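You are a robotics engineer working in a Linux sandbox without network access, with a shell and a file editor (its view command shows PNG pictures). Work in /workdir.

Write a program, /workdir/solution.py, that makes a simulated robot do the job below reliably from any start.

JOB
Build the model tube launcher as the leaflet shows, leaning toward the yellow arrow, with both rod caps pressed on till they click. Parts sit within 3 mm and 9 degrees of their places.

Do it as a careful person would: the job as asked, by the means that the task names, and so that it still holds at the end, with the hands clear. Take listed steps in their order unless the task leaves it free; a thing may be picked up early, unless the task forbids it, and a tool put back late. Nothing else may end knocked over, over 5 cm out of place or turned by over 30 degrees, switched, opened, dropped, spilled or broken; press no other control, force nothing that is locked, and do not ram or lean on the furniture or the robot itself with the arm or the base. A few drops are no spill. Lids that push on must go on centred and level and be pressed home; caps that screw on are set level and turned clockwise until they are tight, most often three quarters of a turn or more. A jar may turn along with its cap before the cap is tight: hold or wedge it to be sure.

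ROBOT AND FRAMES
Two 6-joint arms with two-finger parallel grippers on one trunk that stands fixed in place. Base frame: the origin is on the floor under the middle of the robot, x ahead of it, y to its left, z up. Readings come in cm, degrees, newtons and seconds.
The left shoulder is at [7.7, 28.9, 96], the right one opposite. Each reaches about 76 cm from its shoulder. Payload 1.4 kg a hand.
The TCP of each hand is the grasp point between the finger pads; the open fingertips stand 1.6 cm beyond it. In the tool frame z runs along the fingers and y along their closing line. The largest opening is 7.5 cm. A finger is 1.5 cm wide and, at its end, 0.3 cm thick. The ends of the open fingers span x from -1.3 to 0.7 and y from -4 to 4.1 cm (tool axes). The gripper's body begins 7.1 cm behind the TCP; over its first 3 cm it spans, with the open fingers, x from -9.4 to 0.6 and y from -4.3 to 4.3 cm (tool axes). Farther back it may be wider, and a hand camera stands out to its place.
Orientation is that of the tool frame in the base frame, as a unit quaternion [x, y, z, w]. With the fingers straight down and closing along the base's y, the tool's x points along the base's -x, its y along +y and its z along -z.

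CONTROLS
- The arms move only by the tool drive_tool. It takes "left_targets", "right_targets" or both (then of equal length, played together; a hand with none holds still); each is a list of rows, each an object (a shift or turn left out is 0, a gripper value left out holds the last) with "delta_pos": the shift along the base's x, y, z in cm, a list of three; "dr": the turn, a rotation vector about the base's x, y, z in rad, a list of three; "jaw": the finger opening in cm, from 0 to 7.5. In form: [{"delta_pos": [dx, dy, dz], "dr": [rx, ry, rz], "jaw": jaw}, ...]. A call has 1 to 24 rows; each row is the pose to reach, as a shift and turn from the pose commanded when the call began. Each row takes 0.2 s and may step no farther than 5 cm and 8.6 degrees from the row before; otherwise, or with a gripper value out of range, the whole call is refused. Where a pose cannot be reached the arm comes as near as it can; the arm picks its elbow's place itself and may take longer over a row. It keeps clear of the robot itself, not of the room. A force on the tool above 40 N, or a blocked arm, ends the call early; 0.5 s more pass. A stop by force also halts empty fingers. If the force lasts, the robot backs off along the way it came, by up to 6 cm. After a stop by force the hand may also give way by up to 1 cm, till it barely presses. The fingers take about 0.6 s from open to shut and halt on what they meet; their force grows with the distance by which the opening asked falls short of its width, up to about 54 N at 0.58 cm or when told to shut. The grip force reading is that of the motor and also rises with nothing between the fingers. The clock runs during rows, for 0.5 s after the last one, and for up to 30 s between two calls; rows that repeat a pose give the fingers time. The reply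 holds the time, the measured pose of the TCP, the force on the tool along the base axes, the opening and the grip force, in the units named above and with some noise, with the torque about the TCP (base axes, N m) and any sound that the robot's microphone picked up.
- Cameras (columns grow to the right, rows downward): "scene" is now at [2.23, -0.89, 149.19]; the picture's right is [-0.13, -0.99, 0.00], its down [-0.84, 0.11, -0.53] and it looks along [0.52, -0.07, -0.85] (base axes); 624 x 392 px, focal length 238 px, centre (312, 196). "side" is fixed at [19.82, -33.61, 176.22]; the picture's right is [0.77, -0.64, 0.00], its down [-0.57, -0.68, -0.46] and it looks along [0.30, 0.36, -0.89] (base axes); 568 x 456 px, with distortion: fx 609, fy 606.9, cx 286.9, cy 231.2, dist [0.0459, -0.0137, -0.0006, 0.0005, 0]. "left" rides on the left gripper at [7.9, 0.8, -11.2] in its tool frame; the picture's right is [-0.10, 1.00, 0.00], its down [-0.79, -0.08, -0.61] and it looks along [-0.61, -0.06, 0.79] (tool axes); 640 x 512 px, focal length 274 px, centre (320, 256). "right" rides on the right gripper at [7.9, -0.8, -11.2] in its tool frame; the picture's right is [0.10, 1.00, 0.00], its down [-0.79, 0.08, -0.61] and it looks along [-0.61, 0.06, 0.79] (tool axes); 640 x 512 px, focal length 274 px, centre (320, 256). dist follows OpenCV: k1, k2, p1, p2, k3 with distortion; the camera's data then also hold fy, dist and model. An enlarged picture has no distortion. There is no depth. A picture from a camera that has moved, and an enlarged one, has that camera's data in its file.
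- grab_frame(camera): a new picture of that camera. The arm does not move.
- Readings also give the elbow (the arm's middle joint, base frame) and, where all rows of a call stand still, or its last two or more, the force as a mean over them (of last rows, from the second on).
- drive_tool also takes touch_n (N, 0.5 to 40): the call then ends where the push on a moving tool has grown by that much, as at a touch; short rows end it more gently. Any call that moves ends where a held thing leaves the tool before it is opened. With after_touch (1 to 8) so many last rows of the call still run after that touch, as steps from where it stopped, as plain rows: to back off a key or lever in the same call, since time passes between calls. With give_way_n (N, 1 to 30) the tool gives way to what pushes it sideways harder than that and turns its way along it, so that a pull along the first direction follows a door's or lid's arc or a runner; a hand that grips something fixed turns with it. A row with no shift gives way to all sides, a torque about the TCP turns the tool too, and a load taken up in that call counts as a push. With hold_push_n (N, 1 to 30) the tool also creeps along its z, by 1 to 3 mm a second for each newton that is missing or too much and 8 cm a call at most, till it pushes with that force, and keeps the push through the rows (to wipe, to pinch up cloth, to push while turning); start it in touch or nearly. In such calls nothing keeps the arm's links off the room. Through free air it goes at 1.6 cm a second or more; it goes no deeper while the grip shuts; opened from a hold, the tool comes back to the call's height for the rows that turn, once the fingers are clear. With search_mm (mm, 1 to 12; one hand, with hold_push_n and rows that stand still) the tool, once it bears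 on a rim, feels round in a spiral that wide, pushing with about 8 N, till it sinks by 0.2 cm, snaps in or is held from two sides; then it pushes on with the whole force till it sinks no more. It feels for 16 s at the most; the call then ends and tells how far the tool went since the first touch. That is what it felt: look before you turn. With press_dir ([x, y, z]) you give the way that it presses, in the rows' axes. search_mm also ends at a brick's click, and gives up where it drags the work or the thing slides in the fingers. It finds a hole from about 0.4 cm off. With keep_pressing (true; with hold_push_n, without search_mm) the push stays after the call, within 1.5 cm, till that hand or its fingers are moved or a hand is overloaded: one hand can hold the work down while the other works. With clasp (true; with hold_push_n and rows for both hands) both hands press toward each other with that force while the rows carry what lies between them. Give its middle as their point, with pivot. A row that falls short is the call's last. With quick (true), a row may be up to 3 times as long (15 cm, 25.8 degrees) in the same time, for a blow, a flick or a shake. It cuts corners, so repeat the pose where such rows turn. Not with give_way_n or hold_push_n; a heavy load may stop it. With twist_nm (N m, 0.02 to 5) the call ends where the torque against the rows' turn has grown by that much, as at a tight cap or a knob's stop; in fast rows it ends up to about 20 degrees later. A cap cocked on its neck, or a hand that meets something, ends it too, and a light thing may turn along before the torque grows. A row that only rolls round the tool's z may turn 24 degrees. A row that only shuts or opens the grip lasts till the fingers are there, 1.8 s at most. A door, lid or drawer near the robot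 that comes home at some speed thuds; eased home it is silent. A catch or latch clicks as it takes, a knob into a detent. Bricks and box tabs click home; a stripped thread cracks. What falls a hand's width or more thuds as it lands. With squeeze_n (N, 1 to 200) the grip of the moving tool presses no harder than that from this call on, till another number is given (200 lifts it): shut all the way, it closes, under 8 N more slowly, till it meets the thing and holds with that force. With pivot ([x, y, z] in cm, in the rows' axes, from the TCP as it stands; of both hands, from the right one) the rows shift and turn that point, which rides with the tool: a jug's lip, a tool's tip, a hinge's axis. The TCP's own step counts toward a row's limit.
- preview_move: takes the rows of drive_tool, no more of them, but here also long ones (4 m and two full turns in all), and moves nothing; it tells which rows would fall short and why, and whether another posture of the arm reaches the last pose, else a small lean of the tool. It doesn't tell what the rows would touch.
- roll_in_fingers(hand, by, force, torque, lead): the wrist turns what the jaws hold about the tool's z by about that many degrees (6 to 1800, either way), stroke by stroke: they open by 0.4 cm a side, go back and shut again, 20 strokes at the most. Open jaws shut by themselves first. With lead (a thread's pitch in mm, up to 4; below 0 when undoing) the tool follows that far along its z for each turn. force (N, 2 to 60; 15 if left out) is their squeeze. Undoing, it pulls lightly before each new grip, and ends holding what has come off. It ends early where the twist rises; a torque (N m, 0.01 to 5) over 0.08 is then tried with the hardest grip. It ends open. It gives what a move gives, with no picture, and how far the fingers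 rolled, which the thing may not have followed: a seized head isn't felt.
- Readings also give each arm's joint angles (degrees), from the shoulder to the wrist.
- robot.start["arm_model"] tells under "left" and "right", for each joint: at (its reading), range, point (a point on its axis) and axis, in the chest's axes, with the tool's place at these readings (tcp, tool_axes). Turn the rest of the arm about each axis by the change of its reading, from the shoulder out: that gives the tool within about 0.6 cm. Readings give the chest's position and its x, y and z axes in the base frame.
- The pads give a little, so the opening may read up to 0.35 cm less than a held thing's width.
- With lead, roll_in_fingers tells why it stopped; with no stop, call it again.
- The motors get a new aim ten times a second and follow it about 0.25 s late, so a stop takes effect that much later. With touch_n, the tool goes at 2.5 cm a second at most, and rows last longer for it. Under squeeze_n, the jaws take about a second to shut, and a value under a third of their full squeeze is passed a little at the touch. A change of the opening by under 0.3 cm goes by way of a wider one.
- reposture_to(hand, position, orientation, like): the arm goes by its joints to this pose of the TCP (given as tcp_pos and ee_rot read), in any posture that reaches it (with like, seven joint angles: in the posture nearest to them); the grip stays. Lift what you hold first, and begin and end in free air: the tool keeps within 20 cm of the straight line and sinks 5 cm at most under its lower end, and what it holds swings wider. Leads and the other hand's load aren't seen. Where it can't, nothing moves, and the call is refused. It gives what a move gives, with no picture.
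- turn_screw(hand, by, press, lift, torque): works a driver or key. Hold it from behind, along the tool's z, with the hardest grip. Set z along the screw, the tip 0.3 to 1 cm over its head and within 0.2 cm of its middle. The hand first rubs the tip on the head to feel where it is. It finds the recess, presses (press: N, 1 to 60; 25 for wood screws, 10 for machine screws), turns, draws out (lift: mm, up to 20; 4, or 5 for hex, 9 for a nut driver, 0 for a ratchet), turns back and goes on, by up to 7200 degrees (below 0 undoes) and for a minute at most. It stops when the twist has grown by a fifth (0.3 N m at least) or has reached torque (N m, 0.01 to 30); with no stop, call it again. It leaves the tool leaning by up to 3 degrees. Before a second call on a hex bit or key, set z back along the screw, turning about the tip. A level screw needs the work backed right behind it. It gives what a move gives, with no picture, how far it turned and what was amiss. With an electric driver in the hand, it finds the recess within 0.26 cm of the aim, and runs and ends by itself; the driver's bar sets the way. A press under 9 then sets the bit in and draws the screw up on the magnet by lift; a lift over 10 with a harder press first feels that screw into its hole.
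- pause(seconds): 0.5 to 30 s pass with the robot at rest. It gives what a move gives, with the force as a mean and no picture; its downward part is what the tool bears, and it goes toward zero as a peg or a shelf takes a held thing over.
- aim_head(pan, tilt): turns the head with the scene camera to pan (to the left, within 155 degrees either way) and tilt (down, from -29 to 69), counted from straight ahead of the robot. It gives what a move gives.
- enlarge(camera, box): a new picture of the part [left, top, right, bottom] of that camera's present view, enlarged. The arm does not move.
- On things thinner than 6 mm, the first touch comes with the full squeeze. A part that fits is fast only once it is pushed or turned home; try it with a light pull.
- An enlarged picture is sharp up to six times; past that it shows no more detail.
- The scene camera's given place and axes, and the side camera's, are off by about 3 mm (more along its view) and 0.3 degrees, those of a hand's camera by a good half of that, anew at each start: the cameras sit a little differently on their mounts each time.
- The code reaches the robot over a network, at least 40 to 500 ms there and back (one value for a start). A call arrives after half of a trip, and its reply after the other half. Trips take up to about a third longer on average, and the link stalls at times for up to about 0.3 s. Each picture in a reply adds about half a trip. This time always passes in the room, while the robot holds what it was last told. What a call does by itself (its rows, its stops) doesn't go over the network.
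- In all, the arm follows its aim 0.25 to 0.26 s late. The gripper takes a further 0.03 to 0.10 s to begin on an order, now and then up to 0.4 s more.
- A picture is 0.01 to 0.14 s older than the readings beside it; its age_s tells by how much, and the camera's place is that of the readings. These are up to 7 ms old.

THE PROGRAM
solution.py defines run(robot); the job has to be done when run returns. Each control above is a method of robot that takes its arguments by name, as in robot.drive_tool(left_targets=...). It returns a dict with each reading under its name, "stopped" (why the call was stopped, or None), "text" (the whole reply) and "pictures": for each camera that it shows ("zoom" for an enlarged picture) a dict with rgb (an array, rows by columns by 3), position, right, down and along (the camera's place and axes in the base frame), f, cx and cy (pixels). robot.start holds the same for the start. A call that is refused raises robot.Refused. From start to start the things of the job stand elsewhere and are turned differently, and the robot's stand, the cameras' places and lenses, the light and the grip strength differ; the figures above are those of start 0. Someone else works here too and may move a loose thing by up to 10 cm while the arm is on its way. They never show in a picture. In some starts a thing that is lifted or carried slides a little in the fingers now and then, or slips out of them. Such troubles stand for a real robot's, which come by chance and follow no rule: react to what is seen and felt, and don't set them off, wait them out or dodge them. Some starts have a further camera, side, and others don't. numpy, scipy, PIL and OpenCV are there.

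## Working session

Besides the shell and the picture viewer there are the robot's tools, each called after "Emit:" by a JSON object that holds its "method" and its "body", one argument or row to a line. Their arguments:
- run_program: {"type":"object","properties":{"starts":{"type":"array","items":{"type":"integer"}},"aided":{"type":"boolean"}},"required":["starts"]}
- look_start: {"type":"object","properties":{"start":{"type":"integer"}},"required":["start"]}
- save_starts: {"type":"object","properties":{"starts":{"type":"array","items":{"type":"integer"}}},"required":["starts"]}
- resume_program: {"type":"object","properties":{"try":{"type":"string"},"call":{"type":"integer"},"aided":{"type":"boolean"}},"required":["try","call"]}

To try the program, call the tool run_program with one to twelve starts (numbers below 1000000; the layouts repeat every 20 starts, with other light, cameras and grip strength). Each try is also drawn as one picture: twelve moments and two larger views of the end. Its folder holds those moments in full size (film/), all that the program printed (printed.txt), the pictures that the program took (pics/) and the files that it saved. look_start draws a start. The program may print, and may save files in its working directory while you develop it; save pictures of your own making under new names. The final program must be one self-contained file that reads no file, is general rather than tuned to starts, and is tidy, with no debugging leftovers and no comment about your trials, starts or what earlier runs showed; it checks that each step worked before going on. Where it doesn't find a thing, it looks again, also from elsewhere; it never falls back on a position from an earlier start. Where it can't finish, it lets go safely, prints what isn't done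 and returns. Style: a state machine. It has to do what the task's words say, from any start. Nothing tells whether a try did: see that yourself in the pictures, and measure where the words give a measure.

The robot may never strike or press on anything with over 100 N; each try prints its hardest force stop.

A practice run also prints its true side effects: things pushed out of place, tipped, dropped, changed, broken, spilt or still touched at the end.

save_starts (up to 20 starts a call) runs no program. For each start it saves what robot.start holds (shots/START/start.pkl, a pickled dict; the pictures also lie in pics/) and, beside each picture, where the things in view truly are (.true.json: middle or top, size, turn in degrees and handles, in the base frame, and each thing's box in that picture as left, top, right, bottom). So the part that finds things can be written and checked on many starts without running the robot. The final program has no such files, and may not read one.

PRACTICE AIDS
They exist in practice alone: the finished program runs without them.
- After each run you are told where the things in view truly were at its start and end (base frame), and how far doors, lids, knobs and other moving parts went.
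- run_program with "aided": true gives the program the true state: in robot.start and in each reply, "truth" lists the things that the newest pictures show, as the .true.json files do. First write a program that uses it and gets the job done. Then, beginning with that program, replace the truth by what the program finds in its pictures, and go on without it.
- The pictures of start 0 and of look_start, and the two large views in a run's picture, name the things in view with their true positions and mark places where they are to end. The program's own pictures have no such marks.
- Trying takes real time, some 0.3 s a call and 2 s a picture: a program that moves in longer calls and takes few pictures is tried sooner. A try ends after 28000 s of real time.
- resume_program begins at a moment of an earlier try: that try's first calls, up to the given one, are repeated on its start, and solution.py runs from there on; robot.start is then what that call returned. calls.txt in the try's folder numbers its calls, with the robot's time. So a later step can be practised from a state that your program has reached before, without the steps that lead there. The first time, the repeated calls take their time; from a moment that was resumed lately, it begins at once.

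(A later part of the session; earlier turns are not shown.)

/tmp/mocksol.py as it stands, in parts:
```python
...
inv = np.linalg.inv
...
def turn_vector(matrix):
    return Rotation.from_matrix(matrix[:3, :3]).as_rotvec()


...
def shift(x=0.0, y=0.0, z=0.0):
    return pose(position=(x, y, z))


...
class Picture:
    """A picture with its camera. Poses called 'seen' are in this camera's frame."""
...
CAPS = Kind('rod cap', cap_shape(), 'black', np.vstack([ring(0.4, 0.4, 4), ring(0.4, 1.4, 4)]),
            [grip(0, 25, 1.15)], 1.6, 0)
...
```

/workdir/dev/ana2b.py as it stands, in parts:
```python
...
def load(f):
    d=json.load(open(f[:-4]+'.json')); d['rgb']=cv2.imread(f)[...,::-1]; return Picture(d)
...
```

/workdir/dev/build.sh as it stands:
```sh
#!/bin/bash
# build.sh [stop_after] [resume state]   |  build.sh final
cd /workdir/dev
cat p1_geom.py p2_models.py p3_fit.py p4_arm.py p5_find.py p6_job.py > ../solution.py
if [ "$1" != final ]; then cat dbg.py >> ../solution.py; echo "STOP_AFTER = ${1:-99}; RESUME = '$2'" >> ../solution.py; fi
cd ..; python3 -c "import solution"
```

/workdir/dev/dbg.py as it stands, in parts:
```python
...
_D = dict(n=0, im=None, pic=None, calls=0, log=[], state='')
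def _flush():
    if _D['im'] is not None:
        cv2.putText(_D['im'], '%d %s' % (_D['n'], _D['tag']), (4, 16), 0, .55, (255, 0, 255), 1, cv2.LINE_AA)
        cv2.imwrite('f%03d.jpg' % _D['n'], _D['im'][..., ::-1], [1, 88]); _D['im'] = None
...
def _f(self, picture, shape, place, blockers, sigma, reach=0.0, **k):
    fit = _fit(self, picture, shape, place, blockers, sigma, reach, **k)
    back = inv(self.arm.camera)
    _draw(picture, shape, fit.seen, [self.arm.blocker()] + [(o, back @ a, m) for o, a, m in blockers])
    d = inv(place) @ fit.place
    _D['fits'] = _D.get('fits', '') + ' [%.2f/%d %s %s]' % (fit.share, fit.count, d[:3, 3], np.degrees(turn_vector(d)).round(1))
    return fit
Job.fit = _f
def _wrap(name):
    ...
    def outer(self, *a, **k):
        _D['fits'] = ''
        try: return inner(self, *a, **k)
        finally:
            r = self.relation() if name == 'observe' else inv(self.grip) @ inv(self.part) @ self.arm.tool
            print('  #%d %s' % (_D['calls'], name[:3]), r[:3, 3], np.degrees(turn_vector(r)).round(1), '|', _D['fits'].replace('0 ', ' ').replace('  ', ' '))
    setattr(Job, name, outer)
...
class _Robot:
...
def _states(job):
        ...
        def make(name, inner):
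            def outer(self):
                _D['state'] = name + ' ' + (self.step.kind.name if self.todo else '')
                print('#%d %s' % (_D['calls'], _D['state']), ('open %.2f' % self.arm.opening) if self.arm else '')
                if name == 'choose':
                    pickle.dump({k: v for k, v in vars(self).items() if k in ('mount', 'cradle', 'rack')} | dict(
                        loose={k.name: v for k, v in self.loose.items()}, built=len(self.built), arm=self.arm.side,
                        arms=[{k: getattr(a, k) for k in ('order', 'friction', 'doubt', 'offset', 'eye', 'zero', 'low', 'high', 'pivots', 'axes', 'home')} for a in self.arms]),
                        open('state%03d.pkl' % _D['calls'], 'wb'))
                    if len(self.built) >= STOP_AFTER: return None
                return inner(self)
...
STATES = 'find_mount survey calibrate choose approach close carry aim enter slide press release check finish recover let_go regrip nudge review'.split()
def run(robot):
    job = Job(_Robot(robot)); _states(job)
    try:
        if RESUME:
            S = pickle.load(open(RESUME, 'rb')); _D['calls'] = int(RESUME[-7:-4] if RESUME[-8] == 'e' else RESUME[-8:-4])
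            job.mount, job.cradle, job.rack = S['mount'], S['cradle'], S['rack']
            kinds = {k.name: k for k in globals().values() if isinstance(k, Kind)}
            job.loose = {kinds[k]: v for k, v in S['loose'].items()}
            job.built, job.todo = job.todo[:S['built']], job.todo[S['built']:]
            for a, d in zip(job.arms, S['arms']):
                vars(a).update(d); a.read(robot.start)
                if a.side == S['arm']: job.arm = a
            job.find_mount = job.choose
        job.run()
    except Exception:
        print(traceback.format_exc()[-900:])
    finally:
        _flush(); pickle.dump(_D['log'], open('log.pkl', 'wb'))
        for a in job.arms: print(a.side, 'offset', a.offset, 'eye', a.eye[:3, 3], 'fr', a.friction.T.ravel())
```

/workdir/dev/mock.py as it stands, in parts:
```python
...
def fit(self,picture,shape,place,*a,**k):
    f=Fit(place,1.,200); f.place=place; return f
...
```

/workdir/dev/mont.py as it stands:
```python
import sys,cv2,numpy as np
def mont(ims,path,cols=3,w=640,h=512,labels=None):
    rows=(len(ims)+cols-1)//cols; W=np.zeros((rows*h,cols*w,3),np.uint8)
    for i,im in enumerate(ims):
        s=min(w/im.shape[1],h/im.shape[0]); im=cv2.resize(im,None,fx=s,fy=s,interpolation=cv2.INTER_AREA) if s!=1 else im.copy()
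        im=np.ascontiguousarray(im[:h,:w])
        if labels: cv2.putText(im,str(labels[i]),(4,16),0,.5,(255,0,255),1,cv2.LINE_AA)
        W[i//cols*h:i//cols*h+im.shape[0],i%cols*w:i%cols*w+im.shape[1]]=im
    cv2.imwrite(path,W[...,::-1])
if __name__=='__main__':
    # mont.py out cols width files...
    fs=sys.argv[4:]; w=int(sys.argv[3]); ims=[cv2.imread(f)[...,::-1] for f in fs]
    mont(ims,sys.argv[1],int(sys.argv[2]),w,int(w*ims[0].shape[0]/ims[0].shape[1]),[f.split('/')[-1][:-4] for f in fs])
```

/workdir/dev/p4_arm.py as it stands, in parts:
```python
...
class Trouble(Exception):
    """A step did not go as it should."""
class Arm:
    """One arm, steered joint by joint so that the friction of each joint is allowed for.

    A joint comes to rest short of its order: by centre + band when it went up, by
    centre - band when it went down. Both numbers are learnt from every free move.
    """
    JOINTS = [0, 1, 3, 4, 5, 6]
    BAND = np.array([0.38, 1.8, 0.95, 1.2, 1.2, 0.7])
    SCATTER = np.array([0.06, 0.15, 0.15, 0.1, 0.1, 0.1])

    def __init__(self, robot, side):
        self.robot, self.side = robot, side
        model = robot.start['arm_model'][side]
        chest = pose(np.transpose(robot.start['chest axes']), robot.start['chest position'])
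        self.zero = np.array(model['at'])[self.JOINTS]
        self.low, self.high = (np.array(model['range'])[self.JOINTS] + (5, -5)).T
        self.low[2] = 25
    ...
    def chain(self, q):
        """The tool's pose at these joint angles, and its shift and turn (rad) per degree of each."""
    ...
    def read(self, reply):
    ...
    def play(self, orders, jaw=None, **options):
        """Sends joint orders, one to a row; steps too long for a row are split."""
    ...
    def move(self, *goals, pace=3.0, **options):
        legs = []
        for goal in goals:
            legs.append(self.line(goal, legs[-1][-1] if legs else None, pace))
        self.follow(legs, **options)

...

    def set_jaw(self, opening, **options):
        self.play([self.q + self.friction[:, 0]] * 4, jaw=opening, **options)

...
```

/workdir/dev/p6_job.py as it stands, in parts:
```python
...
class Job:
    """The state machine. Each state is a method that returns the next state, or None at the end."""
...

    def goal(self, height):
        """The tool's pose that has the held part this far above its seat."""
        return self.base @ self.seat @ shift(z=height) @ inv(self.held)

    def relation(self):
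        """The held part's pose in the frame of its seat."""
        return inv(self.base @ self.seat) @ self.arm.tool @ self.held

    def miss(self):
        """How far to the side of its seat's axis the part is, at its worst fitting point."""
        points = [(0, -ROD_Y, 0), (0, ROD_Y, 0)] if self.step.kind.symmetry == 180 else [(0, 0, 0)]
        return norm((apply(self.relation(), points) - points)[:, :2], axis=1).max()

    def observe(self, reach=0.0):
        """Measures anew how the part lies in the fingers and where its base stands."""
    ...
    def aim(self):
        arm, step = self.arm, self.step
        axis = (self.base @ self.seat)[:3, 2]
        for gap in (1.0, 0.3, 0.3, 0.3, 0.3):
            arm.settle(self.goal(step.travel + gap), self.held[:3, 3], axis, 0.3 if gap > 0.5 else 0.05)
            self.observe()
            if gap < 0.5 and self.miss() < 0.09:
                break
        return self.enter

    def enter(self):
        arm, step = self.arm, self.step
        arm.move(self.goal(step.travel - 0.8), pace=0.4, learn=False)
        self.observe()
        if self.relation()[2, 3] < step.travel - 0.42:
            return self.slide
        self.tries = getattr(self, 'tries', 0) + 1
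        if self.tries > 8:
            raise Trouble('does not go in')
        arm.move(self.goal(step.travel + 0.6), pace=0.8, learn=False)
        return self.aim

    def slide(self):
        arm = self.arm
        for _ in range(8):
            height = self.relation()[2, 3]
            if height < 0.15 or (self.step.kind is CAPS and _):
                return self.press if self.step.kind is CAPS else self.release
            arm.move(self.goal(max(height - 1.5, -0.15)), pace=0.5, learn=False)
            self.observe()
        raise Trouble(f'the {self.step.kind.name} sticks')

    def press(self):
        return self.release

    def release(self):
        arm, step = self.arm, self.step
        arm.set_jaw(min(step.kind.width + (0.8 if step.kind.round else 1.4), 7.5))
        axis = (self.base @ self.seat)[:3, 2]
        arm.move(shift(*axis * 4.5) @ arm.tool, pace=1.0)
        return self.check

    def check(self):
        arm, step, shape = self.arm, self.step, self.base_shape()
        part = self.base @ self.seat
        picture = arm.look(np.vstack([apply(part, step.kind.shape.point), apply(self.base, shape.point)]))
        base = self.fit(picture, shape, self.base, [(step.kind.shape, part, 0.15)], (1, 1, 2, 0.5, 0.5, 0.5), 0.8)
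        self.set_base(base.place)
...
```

```bash
cd /workdir; cut -c1-150 runs/013_start0/printed.txt | head -75; ls runs/013_start0 | tr '\n' ' '
```

```text
#0 find_mount cradle 
#6 survey cradle 
#8 calibrate cradle 
#16 choose cradle open 7.50
#16 approach cradle open 7.50
  #19 see [-2.87  1.33 -4.87] [-0.30 -0.50 -0.10] |  [0.95/347 [-0.13 0.66 -0.28] [ 0.2 -0.4 0.00]]
  #21 see [-0.36  0.21 -0.90] [ 0.10  0.10  0.20] |  [0.98/315 [-0.02 0.11 -0.03] [ 0.2 0.0 -0.00]]
#27 close cradle open 6.99
#29 carry cradle open 4.95
  #32 obs [ 0.20  0.14  3.69] [ 0.50  1.60 -1.60] |  [0.95/284 [-0.05 -0.03 -0.79] [ 0.0 1.4 -1.10]] [0.99/145 [-0.14 -0.03 -0.11] [-0.3 -0.3 -0.00]]
#32 aim cradle open 4.95
  #34 obs [ 0.04  0.12  2.19] [-0.20 -0.30 -0.20] |  [0.94/281 [ 0.0 -0.0 0.00] [-0.0 -0.0 0.00]] [0.96/16 [ 0.21 -0.05 0.23] [ 0.0 -0.1 0.00]]
  #40 obs [ 0.07  0.00  1.73] [ 0.00 -0.20  0.20] |  [0.95/285 [ 0.0 0.0 -0.00] [ 0.0 -0.1 -0.00]] [0.93/157 [-0.09 -0.01 -0.12] [-0.1 0.2 -0.00]]
#40 enter cradle open 4.95
  #42 obs [-0.02  0.02  0.63] [-0.10 -0.20  0.20] |  [0.95/286 [-0.0 0.0 0.00] [ 0.0 -0.0 -0.00]] [0.92/162 [-0.04 -0.01 -0.11] [-0.1 0.1 -0.10]]
#42 slide cradle open 4.95
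  #44 obs [-0.03  0.03  0.04] [ 0.00 -0.10  0.20] |  [0.96/287 [ 0.0 0.0 -0.00] [ 0.0 -0.0 0.00]] [0.93/173 [-0.01 0.04 -0.05] [ 0.1 -0.0 0.10]]
#44 release cradle open 4.95
#46 check cradle open 6.44
CHECK cradle 0.9754768392370572 [-0.03  0.02  0.03] [ 0.01  0.01  0.14]
#47 choose breech plate open 6.44
#47 approach breech plate open 6.44
  #51 see [-0.06  0.12 -3.32] [-0.30  0.30  0.40] |  [1.00/326 [ 0.15 -0.48 -0.25] [-0.2 0.0 -0.10]]
  #53 see [-0.34 -0.24 -1.14] [ 0.10  0.10 -0.50] |  [1.00/325 [-0.0 -0.18 -0.04] [-0.0 -0.1 0.10]]
#57 close breech plate open 7.50
#59 carry breech plate open 5.52
  #63 obs [ 0.06  0.80  8.55] [-0.10 -0.60  1.00] |  [0.95/291 [ 0.01 0.18 -0.41] [-0.3 -0.0 0.10]] [0.96/134 [ 0.17 -0.28 0.27] [ 0.1 0.2 -0.10]]
#63 aim breech plate open 5.50
  #67 obs [ 0.16  0.17  7.29] [ 0.20 -0.00  0.20] |  [0.95/291 [ 0.0 0.01 0.00] [ 0.1 -0.0 -0.00]] [0.99/144 [-0.02 -0.1 -0.02] [-0.1 -0.0 -0.10]]
  #74 obs [ 0.03 -0.16  6.61] [-0.10 -0.00 -0.10] |  [0.96/294 [ 0.0 0.0 0.00] [ 0.0 -0.0 -0.00]] [0.99/145 [ 0.04 0.15 -0.01] [ 0.2 -0.1 0.20]]
  #81 obs [-0.06  0.06  6.65] [ 0.40  0.10 -0.20] |  [0.94/288 [ 0.0 0.0 -0.00] [ 0.0 0.0 0.00]] [0.97/134 [ 0.02 -0.05 -0.00] [-0.0 -0.0 0.00]]
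  #88 obs [ 0.04 -0.10  6.56] [ 0.10 -0.30 -0.30] |  [0.97/296 [ 0.0 0.0 -0.00] [ 0.0 -0.0 -0.00]] [0.97/14 [-0.02 0.06 0.00] [ 0.0 0.0 0.10]]
  #95 obs [-0.02 -0.01  6.61] [ 0.40 -0.30  0.00] |  [0.96/292 [-0.0 -0.0 0.00] [ 0.0 -0.0 -0.00]] [0.99/139 [ 0.03 0.01 -0.01] [ 0.0 0.0 -0.10]]
#95 enter breech plate open 5.50
  #97 obs [-0.11 -0.11  6.00] [ 0.10 -0.40  0.10] |  [0.97/295 [-0.0 0.0 -0.00] [ 0.0 -0.0 0.00]] [0.98/133 [ 0.09 0.08 -0.16] [ 0.2 0.3 0.10]]
#98 aim breech plate open 5.50
  #99 obs [ 0.15 -0.08  7.03] [-0.30 -0.50 -0.10] |  [0.96/294 [ 0.0 -0.0 0.00] [-0.0 0.0 -0.00]] [0.97/148 [-0.04 -0.19 0.21] [-0.4 -0.2 0.20]]
  #106 obs [ 0.03  0.00  6.64] [ 0.30 -0.30  0.10] |  [0.95/291 [ 0.0 0.0 0.00] [ 0.0 -0.0 -0.00]] [0.98/139 [ 0.0 0.03 -0.01] [ 0.2 -0.2 -0.10]]
#106 enter breech plate open 5.50
  #108 obs [-0.06 -0.06  5.91] [ 0.10 -0.50  0.10] |  [0.97/296 [-0.0 -0.0 -0.00] [ 0.0 -0.0 0.00]] [0.97/129 [ 0.03 0.13 -0.19] [ 0.3 0.4 -0.10]]
#109 aim breech plate open 5.50
  #110 obs [ 0.13  0.01  7.03] [-0.10 -0.20 -0.20] |  [0.94/288 [ 0.0 -0.0 0.00] [-0.0 0.0 -0.00]] [0.98/144 [-0.01 -0.08 0.21] [-0.4 -0.2 0.20]]
  #115 obs [ 0.08 -0.02  6.61] [ 0.10 -0.20 -0.00] |  [0.97/295 [-0.0 0.0 0.00] [ 0.0 -0.0 -0.00]] [0.98/14 [-0.03 0.05 -0.17] [ 0.1 0.1 0.00]]
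#115 enter breech plate open 5.50
  #117 obs [-0.07 -0.08  5.94] [ 0.00 -0.00  0.20] |  [0.97/296 [ 0.0 -0.0 -0.00] [ 0.0 -0.0 0.00]] [0.98/133 [ 0.08 0.04 -0.07] [ 0.1 -0.0 -0.20]]
#118 aim breech plate open 5.50
  #120 obs [ 0.18  0.10  7.04] [ 0.00 -0.10  0.10] |  [0.96/293 [ 0.0 0.0 0.00] [ 0.0 0.0 0.00]] [0.98/142 [-0.08 -0.13 0.07] [-0.0 -0.0 -0.10]]
  #122 obs [ 0.01  0.04  6.59] [ 0.10 -0.00  0.10] |  [0.96/292 [-0.0 0.0 -0.00] [ 0.0 -0.0 -0.00]] [0.98/135 [-0.05 -0.06 -0.01] [-0.0 0.0 -0.20]]
#122 enter breech plate open 5.50
  #124 obs [-0.11 -0.12  6.02] [-0.10  0.10  0.10] |  [0.96/294 [-0.0 -0.0 -0.00] [-0.0 -0.0 0.00]] [0.98/133 [ 0.11 0.2 -0.04] [ 0.0 0.1 0.00]]
#125 aim breech plate open 5.50
  #126 obs [ 0.17  0.02  6.98] [-0.20 -0.10  0.20] |  [0.96/293 [ 0.0 0.0 0.00] [-0.0 0.0 0.00]] [0.98/144 [-0.01 -0.16 0.26] [-0.0 -0.3 -0.10]]
  #129 obs [ 0.00  0.03  6.65] [ 0.10  0.10  0.10] |  [0.97/295 [-0.0 0.0 -0.00] [ 0.0 0.0 -0.00]] [0.99/14 [ 0.0 0.01 -0.10] [ 0.1 0.0 -0.10]]
#129 enter breech plate open 5.50
  #131 obs [-0.05 -0.05  5.39] [-0.40  0.80  0.20] |  [0.97/296 [ 0.0 0.0 -0.00] [ 0.0 -0.0 0.00]] [0.97/121 [-0.01 0.12 -0.10] [ 0.6 -0.5 0.10]]
#131 slide breech plate open 5.50
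  #133 obs [-0.00 -0.04  4.18] [-0.10 -0.70 -0.30] |  [0.97/279 [-0.0 0.0 0.00] [ 0.0 0.0 0.00]] [0.93/142 [ 0.05 0.14 -0.04] [ 0.3 0.5 0.40]]
  #135 obs [-0.01 -0.03  2.83] [ 0.40 -0.10 -0.30] |  [0.99/277 [ 0.0 0.0 -0.00] [ 0.0 -0.0 0.00]] [0.91/149 [-0.02 -0.15 -0.05] [-0.3 0.1 0.10]]
  #137 obs [-0.05 -0.02  1.42] [ 1.20 -0.00  0.10] |  [0.99/284 [ 0.0 0.0 0.00] [-0.0 -0.0 -0.00]] [0.94/168 [-0.05 -0.01 -0.07] [-0.7 0.0 -0.60]]
  #139 obs [-0.04 -0.03  0.12] [ 0.60  0.10  0.10] |  [1.00/282 [ 0.0 0.0 -0.00] [ 0.0 0.0 0.00]] [0.97/147 [-0.03 0.02 -0.08] [ 0.2 0.1 -0.20]]
#139 release breech plate open 5.50
#141 check breech plate open 6.99
CHECK breech plate 0.9842271293375394 [-0.05 -0.00  0.05] [ 0.04 -0.26  0.01]
#142 choose spacer open 6.99
left offset [-0.83  1.85 -2.81  1.99 -1.29 -3.65] eye [  7.96   0.72 -11.10] fr [ 0.27 -0.26 -0.11  0.37  0.06  0.17  0.28  1.70  0.96  1.20  1.01  0.
right offset [-0.82 -0.25  0.54 -0.64 -0.60  0.40] eye [  7.47  -0.87 -10.97] fr [ 0.00 -0.85 -0.40 -0.11  0.00  0.00  0.38  1.76  0.94  1.20  1.20  0
calls.txt f019.jpg f021.jpg f032.jpg f034.jpg f040.jpg f042.jpg f044.jpg f047.jpg f051.jpg f053.jpg f063.jpg f067.jpg f074.jpg f081.jpg f088.jpg f095.jpg f097.jpg f099.jpg f106.jpg f108.jpg f110.jpg f115.jpg f117.jpg f120.jpg f122.jpg f124.jpg f126.jpg f129.jpg f131.jpg f133.jpg f135.jpg f137.jpg f139.jpg f142.jpg film film.png log.pkl pics printed.txt solution.py state016.pkl state047.pkl state142.pkl 
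```

```bash
cd /workdir; python3 dev/mont.py pics/m0.png 3 520 runs/013_start0/f{021,040,047,053,097,137}.jpg; cd dev; cat > ana6.py <<'EOF'
import pickle,sys
for f in('p1_geom','p2_models','p3_fit','p4_arm'): exec(open(f+'.py').read())
np.set_printoptions(precision=2,suppress=True,linewidth=170,sign=' ',floatmode='fixed')
L=pickle.load(open(sys.argv[1]+'/log.pkl','rb')); a,b=int(sys.argv[2]),int(sys.argv[3]); last=None
for e in L:
    if a<=e['call']<=b: print(e['call'],e['state'][:6],'dq',e['q']-last['q'],'off',e['order']-e['q'],'F',np.array(e['r'][e['side']+'_ft_force']).round(0))
    last=e
EOF
python3 ana6.py ../runs/013_start0 89 116; python3 -c "
import pickle;print(pickle.load(open('../runs/013_start0/log.pkl','rb'))[40]['r']['text'])"
```

```text
89 aim br dq [-0.04 -0.05  0.01  0.10  0.01 -0.01] off [ 0.22 -0.62 -0.17  1.09  1.07  0.95] F [ 1.00 -0.00 -0.00]
90 aim br dq [-0.01 -0.01  0.01  0.00  0.00 -0.00] off [ 0.19 -0.67 -0.17  1.14  1.03  1.04] F [ 1.00 -0.00 -1.00]
91 aim br dq [ 0.04  0.01  0.00  0.21  0.10  0.38] off [ 0.14 -0.68 -0.17  0.96  0.94  0.75] F [-0.00 -0.00 -1.00]
92 aim br dq [-0.02 -0.02  0.01 -0.06  0.14 -0.15] off [ 0.20 -0.65 -0.18 -1.38  0.89 -0.71] F [ 1.00 -0.00 -1.00]
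93 aim br dq [ 0.02 -0.00  0.00 -0.15 -0.26  0.16] off [ 0.16 -0.67 -0.17 -1.26 -0.99  0.73] F [ 1.00 -1.00  0.00]
94 aim br dq [-0.01  0.00 -0.01  0.09  0.20 -0.16] off [ 0.19 -0.67 -0.15  1.02  0.97 -0.70] F [ 0.00 -1.00 -0.00]
96 enter  dq [-0.30  1.04  0.16 -1.21 -0.34 -0.15] off [-0.47  1.80  0.85 -1.83 -1.54 -1.15] F [-2.00 -0.00  3.00]
98 enter  dq [ 0.18 -1.60 -0.39  1.42 -0.29  0.13] off [ 0.00 -1.91 -1.51  1.52 -1.11 -0.09] F [-0.00  0.00 -3.00]
100 aim br dq [-0.12  0.77  0.04 -0.29  0.18  0.16] off [-0.14  1.35 -1.34 -1.15 -0.22  0.77] F [-2.00  2.00 -1.00]
101 aim br dq [ 0.11 -0.06 -0.03 -0.35 -0.13 -0.17] off [ 0.03 -0.59 -0.25 -0.98 -1.04 -0.63] F [-1.00  1.00 -1.00]
102 aim br dq [ 0.02  0.00 -0.01  0.14  0.17  0.37] off [ 0.11 -0.65 -0.27  1.41  1.09  0.65] F [ 1.00 -1.00 -1.00]
103 aim br dq [ 0.08 -0.05  0.00  0.41  0.34 -0.09] off [ 0.05 -0.60 -0.28  1.12  0.87 -0.82] F [ 0.00  1.00  0.00]
104 aim br dq [ 0.03 -0.04  0.02 -0.10 -0.11  0.08] off [ 0.11 -0.61 -0.30 -1.16  0.06 -0.10] F [ 0.00  0.00 -1.00]
105 aim br dq [ 0.01  0.02 -0.06  0.02  0.20 -0.07] off [ 0.12 -0.67 -0.22 -1.20  0.93 -0.80] F [ 2.00 -1.00 -0.00]
107 enter  dq [-0.39  1.05  0.40 -1.37 -0.38 -0.52] off [-0.37  1.84  0.57 -1.54 -1.44 -0.86] F [-1.00  0.00  3.00]
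109 enter  dq [ 0.09 -1.63 -0.61  2.06 -0.36  0.10] off [ 0.05 -1.89 -1.56  1.32 -1.07  0.70] F [ 0.00  0.00 -2.00]
111 aim br dq [-0.08  0.57  0.37 -0.75  0.11  0.09] off [-0.14  1.48  0.47 -1.02 -0.17  0.86] F [-0.00 -0.00  1.00]
112 aim br dq [ 0.12 -0.12 -0.07  0.06 -0.37  0.09] off [ 0.01 -0.44 -0.36 -1.27 -0.83  0.83] F [-1.00  0.00 -1.00]
113 aim br dq [ 0.12 -0.01  0.01 -0.01  0.76  0.07] off [ 0.01 -0.55 -0.44  0.02  0.83  0.85] F [ 1.00  0.00  0.00]
114 aim br dq [-0.17  0.31 -0.12 -0.03 -0.25 -0.01] off [-0.22  1.39 -1.49  1.29 -1.28  0.08] F [-3.00  3.00 -1.00]
116 enter  dq [-0.25  0.93  0.25 -1.07 -0.31 -0.18] off [-0.45  1.96  0.62 -1.80 -1.28 -0.84] F [-1.00  0.00  3.00]
clock: 145.6
left_tcp_pos: [44.39, 2.77, 90.24]
left_ee_rot: [0.684, 0.681, 0.064, 0.253]
left_ft_force: [0.8, -0.9, 0.0]
left_moment: [0.01, 0.02, 0.02]
left_opening: 5.5
left_grasp_force: 52.6
left_joint angles: [41.3, 25.6, 0.0, 95.8, 28.7, 95.2, -50.3]
left_elbow: [16.11, 21.1, 119.79]
right_tcp_pos: [25.29, -44.91, 102.44]
right_ee_rot: [-0.009, 1.0, -0.018, 0.013]
right_ft_force: [0.5, -0.1, 0.1]
right_moment: [0.03, -0.03, 0.01]
right_opening: 7.5
right_grasp_force: 0.0
right_joint angles: [-31.5, 0.1, 0.0, 94.1, 83.4, 90.9, -32.6]
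right_elbow: [7.77, -31.1, 122.39]
left joints allow a turn about the tool's z of: [60.0, -170.0]
chest position: [-0.02, 0.01, 96.0]
chest axes: [[1.0, 0.0, 0.0], [0.0, 1.0, 0.0], [0.0, 0.0, 1.0]]
head pan, tilt: [-0.1, 52.0]
```

View /workdir/pics/m0.png

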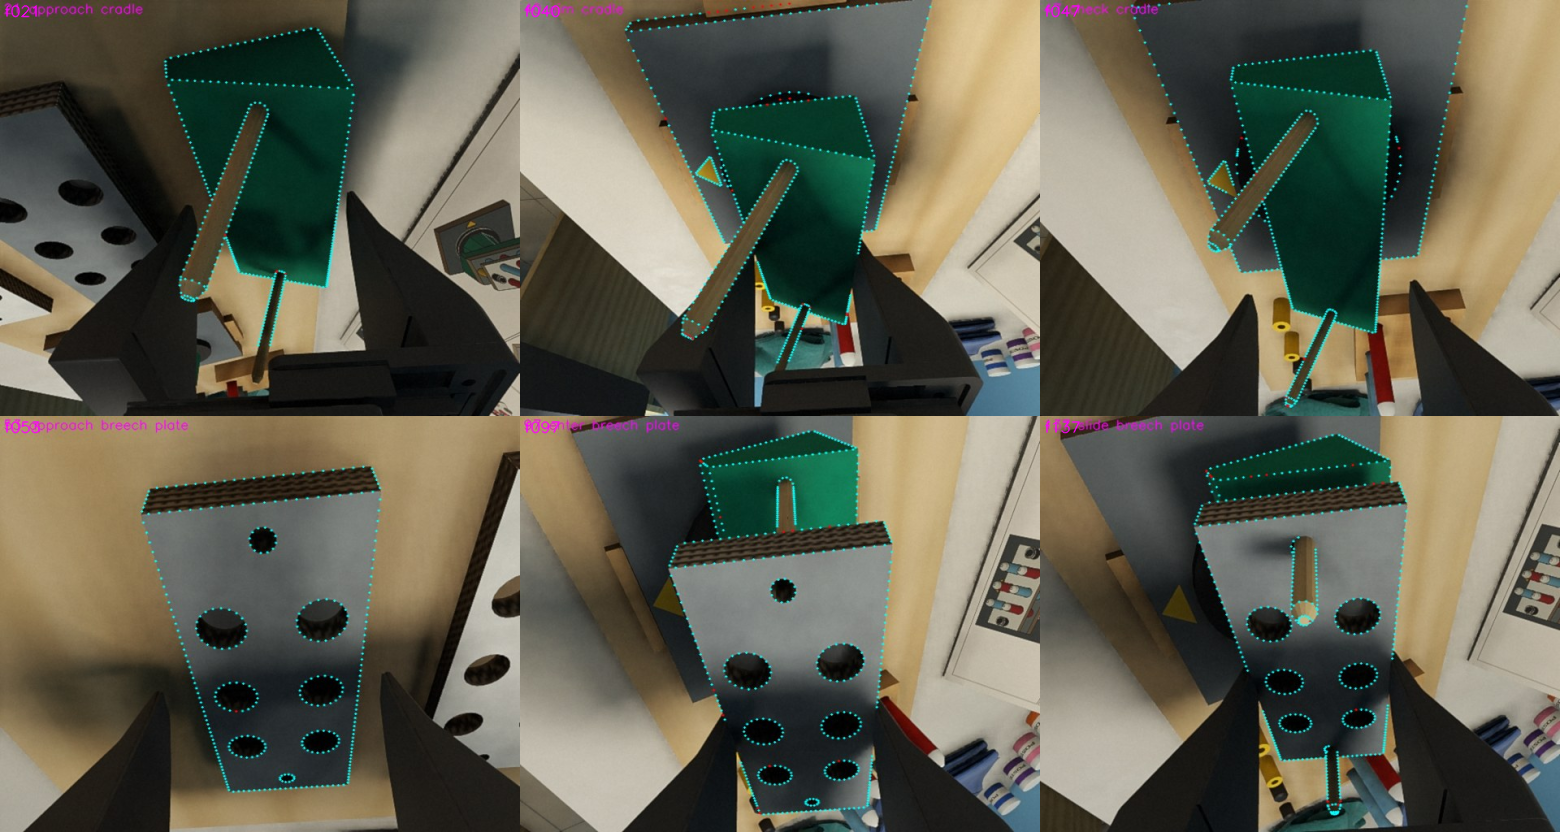

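```bash
cd /workdir/dev; cat > ana7.py <<'EOF'
import pickle,sys
for f in('p1_geom','p2_models','p3_fit','p4_arm'): exec(open(f+'.py').read())
np.set_printoptions(precision=2,suppress=True,linewidth=170,sign=' ',floatmode='fixed')
class R: start=pickle.load(open('../shots/0/start.pkl','rb'))
L=pickle.load(open(sys.argv[1]+'/log.pkl','rb')); h=sys.argv[2]; a=Arm(R,h); T=[];O=[]
for e in L:
    if e['side']!=h or e['call']<int(sys.argv[3]): continue
    J=np.degrees(a.chain(e['q'])[1]); J[:3]/=100; r=e['r']
    T.append(J.T@np.r_[r.get(h+'_mean force',r[h+'_ft_force']),r[h+'_moment']]); O.append(e['order']-e['q'])
T=np.array(T);O=np.array(O)
for j in range(6):
    p=np.polyfit(np.radians(O[:,j]),T[:,j],1); print(j,p,np.std(T[:,j]-np.polyval(p,np.radians(O[:,j]))).round(3),np.corrcoef(O[:,j],T[:,j])[0,1].round(2))
EOF
python3 ana7.py ../runs/013_start0 left 62
```

```text
0 [-7.58 -0.01] 0.223 -0.13
1 [-17.72   0.09] 0.428 -0.63
2 [-37.25   0.02] 0.356 -0.78
3 [-1.07  0.09] 0.329 -0.07
4 [-2.63 -0.01] 0.089 -0.43
5 [-2.27  0.01] 0.045 -0.52
```

```bash
cd /workdir/dev; python3 - <<'EOF'
s=open('p6_job.py').read()
i=s.index('    def enter(self):'); j=s.index('    def release(self):')
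s=s[:i]+'''    def enter(self):
        """Slides the part toward its seat; where it catches, the hand leans the harder toward the middle."""
        arm, step = self.arm, self.step
        caught = 0
        for _ in range(16):
            x, y, height = self.relation()[:3, 3]
            if height < 0.15:
                return self.press if step.kind is CAPS else self.release
            inside = height < step.travel - 0.45
            if step.kind is CAPS and inside and caught:
                return self.press
            if caught > 3:
                break
            lead = shift(-x * caught * 1.5, -y * caught * 1.5)
            arm.move(self.goal(max(min(height, step.travel) - (1.6 if inside else 0.7), -0.2 - 0.2 * caught), lead),
                     pace=0.5, learn=False)
            self.observe()
            caught = caught + 1 if min(height, step.travel - 0.2) - self.relation()[2, 3] < 0.2 else 0
        self.tries = getattr(self, 'tries', 0) + 1
        if self.tries > 4:
            raise Trouble('does not go in')
        arm.move(self.goal(step.travel + 0.6), pace=0.8, learn=False)
        return self.aim

    def press(self):
        arm = self.arm
        axis = (self.base @ self.seat)[:3, 2]
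        for force in (4, 8, 12, 16, 20, 25, 30):
            arm.push(self.held[:3, 3], -axis * force)
            print('   force', force, arm.reply.get(arm.side + '_mean force'), arm.order - arm.q)
            self.observe()
            if self.relation()[2, 3] < 0.05:
                break
        arm.push(self.held[:3, 3], 0 * axis)
        return self.release

'''+s[j:]
s=s.replace('''    def goal(self, height):
        """The tool's pose that has the held part this far above its seat."""
        return self.base @ self.seat @ shift(z=height) @ inv(self.held)''','''    def goal(self, height, aside=np.eye(4)):
        """The tool's pose that has the held part this far above its seat."""
        return self.base @ self.seat @ shift(z=height) @ aside @ inv(self.held)''')
s=s.replace('''0.3 if gap > 0.5 else 0.05)''','''0.3 if gap > 0.5 else 0.07)''').replace('self.miss() < 0.09','self.miss() < 0.12')
open('p6_job.py','w').write(s)
s=open('p4_arm.py').read()
s=s.replace('''    def set_jaw(''','''    def push(self, point, force):
        """Stays where it is and bears on what a point of the tool touches with this force (N)."""
        tool, rates = self.chain(self.q + self.offset)
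        moves = rates[:3] + np.cross(rates[3:].T, tool[:3, :3] @ point).T
        torque = np.degrees(force @ moves) / 100
        bend = np.degrees(torque / self.STIFFNESS)
        centre, band = self.friction.T
        order = self.q + centre + bend + np.clip(bend, -band, band)
        self.play(list(np.linspace(self.order, order, 6)[1:]) + [order] * 2)

    def set_jaw(''')
s=s.replace('''    SCATTER =''','''    STIFFNESS = np.array([80, 80, 80, 10, 10, 10])
    SCATTER =''')
open('p4_arm.py','w').write(s)
s=open('dbg.py').read()
s=s.replace('''    d = inv(place) @ fit.place
''','''    d = inv(place) @ fit.place
    _D.setdefault('fitlog', []).append(dict(call=_D['calls'], side=self.arm.side, q=self.arm.q.copy(), order=self.arm.order.copy(), offset=self.arm.offset.copy(),
        eye=self.arm.eye, seen=fit.seen, share=fit.share, count=fit.count, spread=fit.spread, state=_D['state'], n=len(shape.point), told=picture.camera, built=len(self.built)))
''')
s=s.replace('''' [%.2f/%d %s %s]' % (fit.share, fit.count, d[:3, 3], np.degrees(turn_vector(d)).round(1))''','''' (%.2f/%d %s)' % (fit.share, fit.count, _fmt(d))''')
s=s.replace('''r[:3, 3], np.degrees(turn_vector(r)).round(1), '|', _D['fits'].replace('0 ', ' ').replace('  ', ' '))''','''_fmt(r), _D['fits'])''')
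s=s.replace('''def _flush():''','''def _fmt(d): return ' '.join('%.1f' % v for v in d[:3, 3] * 10).replace('-0.0', '0').replace('0.0 ', '0 ') + ' r ' + ' '.join('%.1f' % v for v in np.degrees(turn_vector(d))).replace('-0.0', '0')
def _flush():''')
s=s.replace('''_flush(); pickle.dump(_D['log'], open('log.pkl', 'wb'))''','''_flush(); pickle.dump(_D['log'], open('log.pkl', 'wb')); pickle.dump(_D.get('fitlog'), open('fits.pkl', 'wb'))''')
s=s.replace("built=len(self.built), arm=self.arm.side,","built=len(self.built), arm=self.arm.side, start=self.robot.start, calls=_D['calls'], head=self.head and vars(self.head) | dict(maps={}),")
s=s.replace("open('state%03d.pkl' % _D['calls'], 'wb'))","open('state%02d.pkl' % len(self.built), 'wb'))")
s=s.replace('''    job = Job(_Robot(robot)); _states(job)
    try:
        if RESUME:
            S = pickle.load(open(RESUME, 'rb')); _D['calls'] = int(RESUME[-7:-4] if RESUME[-8] == 'e' else RESUME[-8:-4])
''','''    rb = _Robot(robot)
    if RESUME: S = pickle.load(open(RESUME, 'rb')); rb.start = S['start']
    job = Job(rb); _states(job)
    try:
        if RESUME:
            _D['calls'] = S['calls']; now = rb.pause(seconds=0.5); job.head = Picture.__new__(Picture); vars(job.head).update(S['head'])
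''').replace("a.read(robot.start)","a.read(now)")
s=s.replace('''print('#%d %s' % (_D['calls'], _D['state']), ('open %.2f' % self.arm.opening) if self.arm else '')''','''print('#%d %s' % (_D['calls'], _D['state'] if name in ('choose', 'recover') else name), ('open %.2f' % self.arm.opening) if name == 'carry' else '')''')
s=s.replace('''def run(robot):
    rb''','''def run(robot):
    import builtins, io
    out = io.StringIO(); globals()['print'] = lambda *a, **k: builtins.print(*a, file=out, **k)
    try: _run(robot)
    finally:
        open('log.txt', 'w').write(out.getvalue())
        builtins.print('\\n'.join(l[:160] for l in out.getvalue().split('\\n') if any(w in l for w in ('Trouble', 'Error', 'STOPPED', 'TEXT', 'not done', 'Done')))[-700:])
def _run(robot):
    rb''')
open('dbg.py','w').write(s)
EOF
python3 - <<'EOF'
s=open('/workdir/dev/mock.py').read()
print(len(s))
EOF
python3 mock.py 1 | tail -1; ./build.sh
```

```text
2592
205 1846 {'left': array([-33.,  -9.,  25.,  19.,  69., -90.]), 'right': array([-33., -14.,  25.,  -0.,  87., -33.])} {'left': array([ 43.,  63., 106.,  83.,  95.,  42.]), 'right': array([ 60.,  54., 124.,  83., 135.,  45.])}
```

Emit:
{"method": "run_program", "body": {
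  "starts": [1]
}}

```text
start 1: the program ran to its end; ended at 663 s after 377 calls; force stops 0; side effects: tl tube4 is still touched; picture: runs/014_start1/film.png
truly, at the start (base frame, cm): launcher cradle middle [59.6, 22.0, 78.4], turned -90.0 degrees; breech plate middle [51.9, 22.0, 75.5], turned -90.0 degrees; spacer middle [44.0, -10.0, 76.1], turned -90.0 degrees; spacer middle [44.0, -15.5, 76.1], turned -90.0 degrees; guide plate middle [43.1, 22.0, 75.3], turned -90.0 degrees; red launch tube middle [58.0, -12.0, 80.3], turned -90.0 degrees; blue launch tube middle [58.0, -21.6, 80.3], turned -90.0 degrees; red launch tube middle [58.0, -16.8, 80.3], turned -90.0 degrees; blue launch tube middle [52.0, -16.8, 80.3], turned -90.0 degrees; red launch tube middle [52.0, -12.0, 80.3], turned -90.0 degrees; blue launch tube middle [52.0, -21.6, 80.3], turned -90.0 degrees; rod cap middle [44.0, -21.0, 75.6], turned -90.0 degrees; rod cap middle [44.0, -26.5, 75.6], turned -90.0 degrees; launcher mount middle [48.5, 3.0, 77.7], turned -90.0 degrees; teal t-shirt middle [44.8, -40.5, 76.2], its own corners (two of the hem, then the upper outer ends) [[49.9, -38.2, 74.3], [44.4, -41.1, 74.2], [41.6, -34.3, 74.1], [49.2, -52.0, 74.1]], the middle of its top edge [40.3, -44.0, 74.2], 22% lying open; launcher board middle [51.5, 3.0, 75.5], turned -90.0 degrees
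truly, at the end (base frame, cm): launcher cradle middle [47.9, 3.2, 83.1], turned -95.0 degrees; breech plate middle [48.3, 3.1, 82.5], turned -95.0 degrees; spacer middle [48.1, 8.8, 84.2], turned -95.0 degrees; spacer middle [47.2, -2.4, 84.5], turned -95.0 degrees; guide plate middle [47.0, 3.3, 86.0], turned -95.0 degrees; red launch tube middle [58.0, -12.0, 80.3], turned -90.0 degrees; blue launch tube middle [58.0, -21.6, 80.3], turned -90.0 degrees; red launch tube middle [58.0, -16.8, 80.3], turned -90.0 degrees; blue launch tube middle [52.0, -16.8, 80.3], turned -90.0 degrees; red launch tube middle [44.7, 6.4, 91.0], turned -93.0 degrees; blue launch tube middle [52.0, -21.6, 80.3], turned -90.0 degrees; rod cap middle [46.9, 9.0, 87.1], turned -95.0 degrees; rod cap middle [45.8, -2.3, 87.7], turned -70.0 degrees; launcher mount middle [48.6, 3.0, 77.8], turned -90.0 degrees; launcher board middle [51.5, 3.0, 75.5], turned -90.0 degrees; orange t-shirt middle [46.7, 46.5, 76.5], its own corners (two of the hem, then the upper outer ends) [[45.2, 42.7, 74.2], [50.2, 46.7, 77.9], [57.4, 48.7, 75.8], [36.2, 41.3, 74.1]], the middle of its top edge [52.0, 58.4, 74.5], 22% lying open
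  #219 TEXT heard: snap
    raise Trouble('does not go in')
<run_path>.Trouble: does not go in
```

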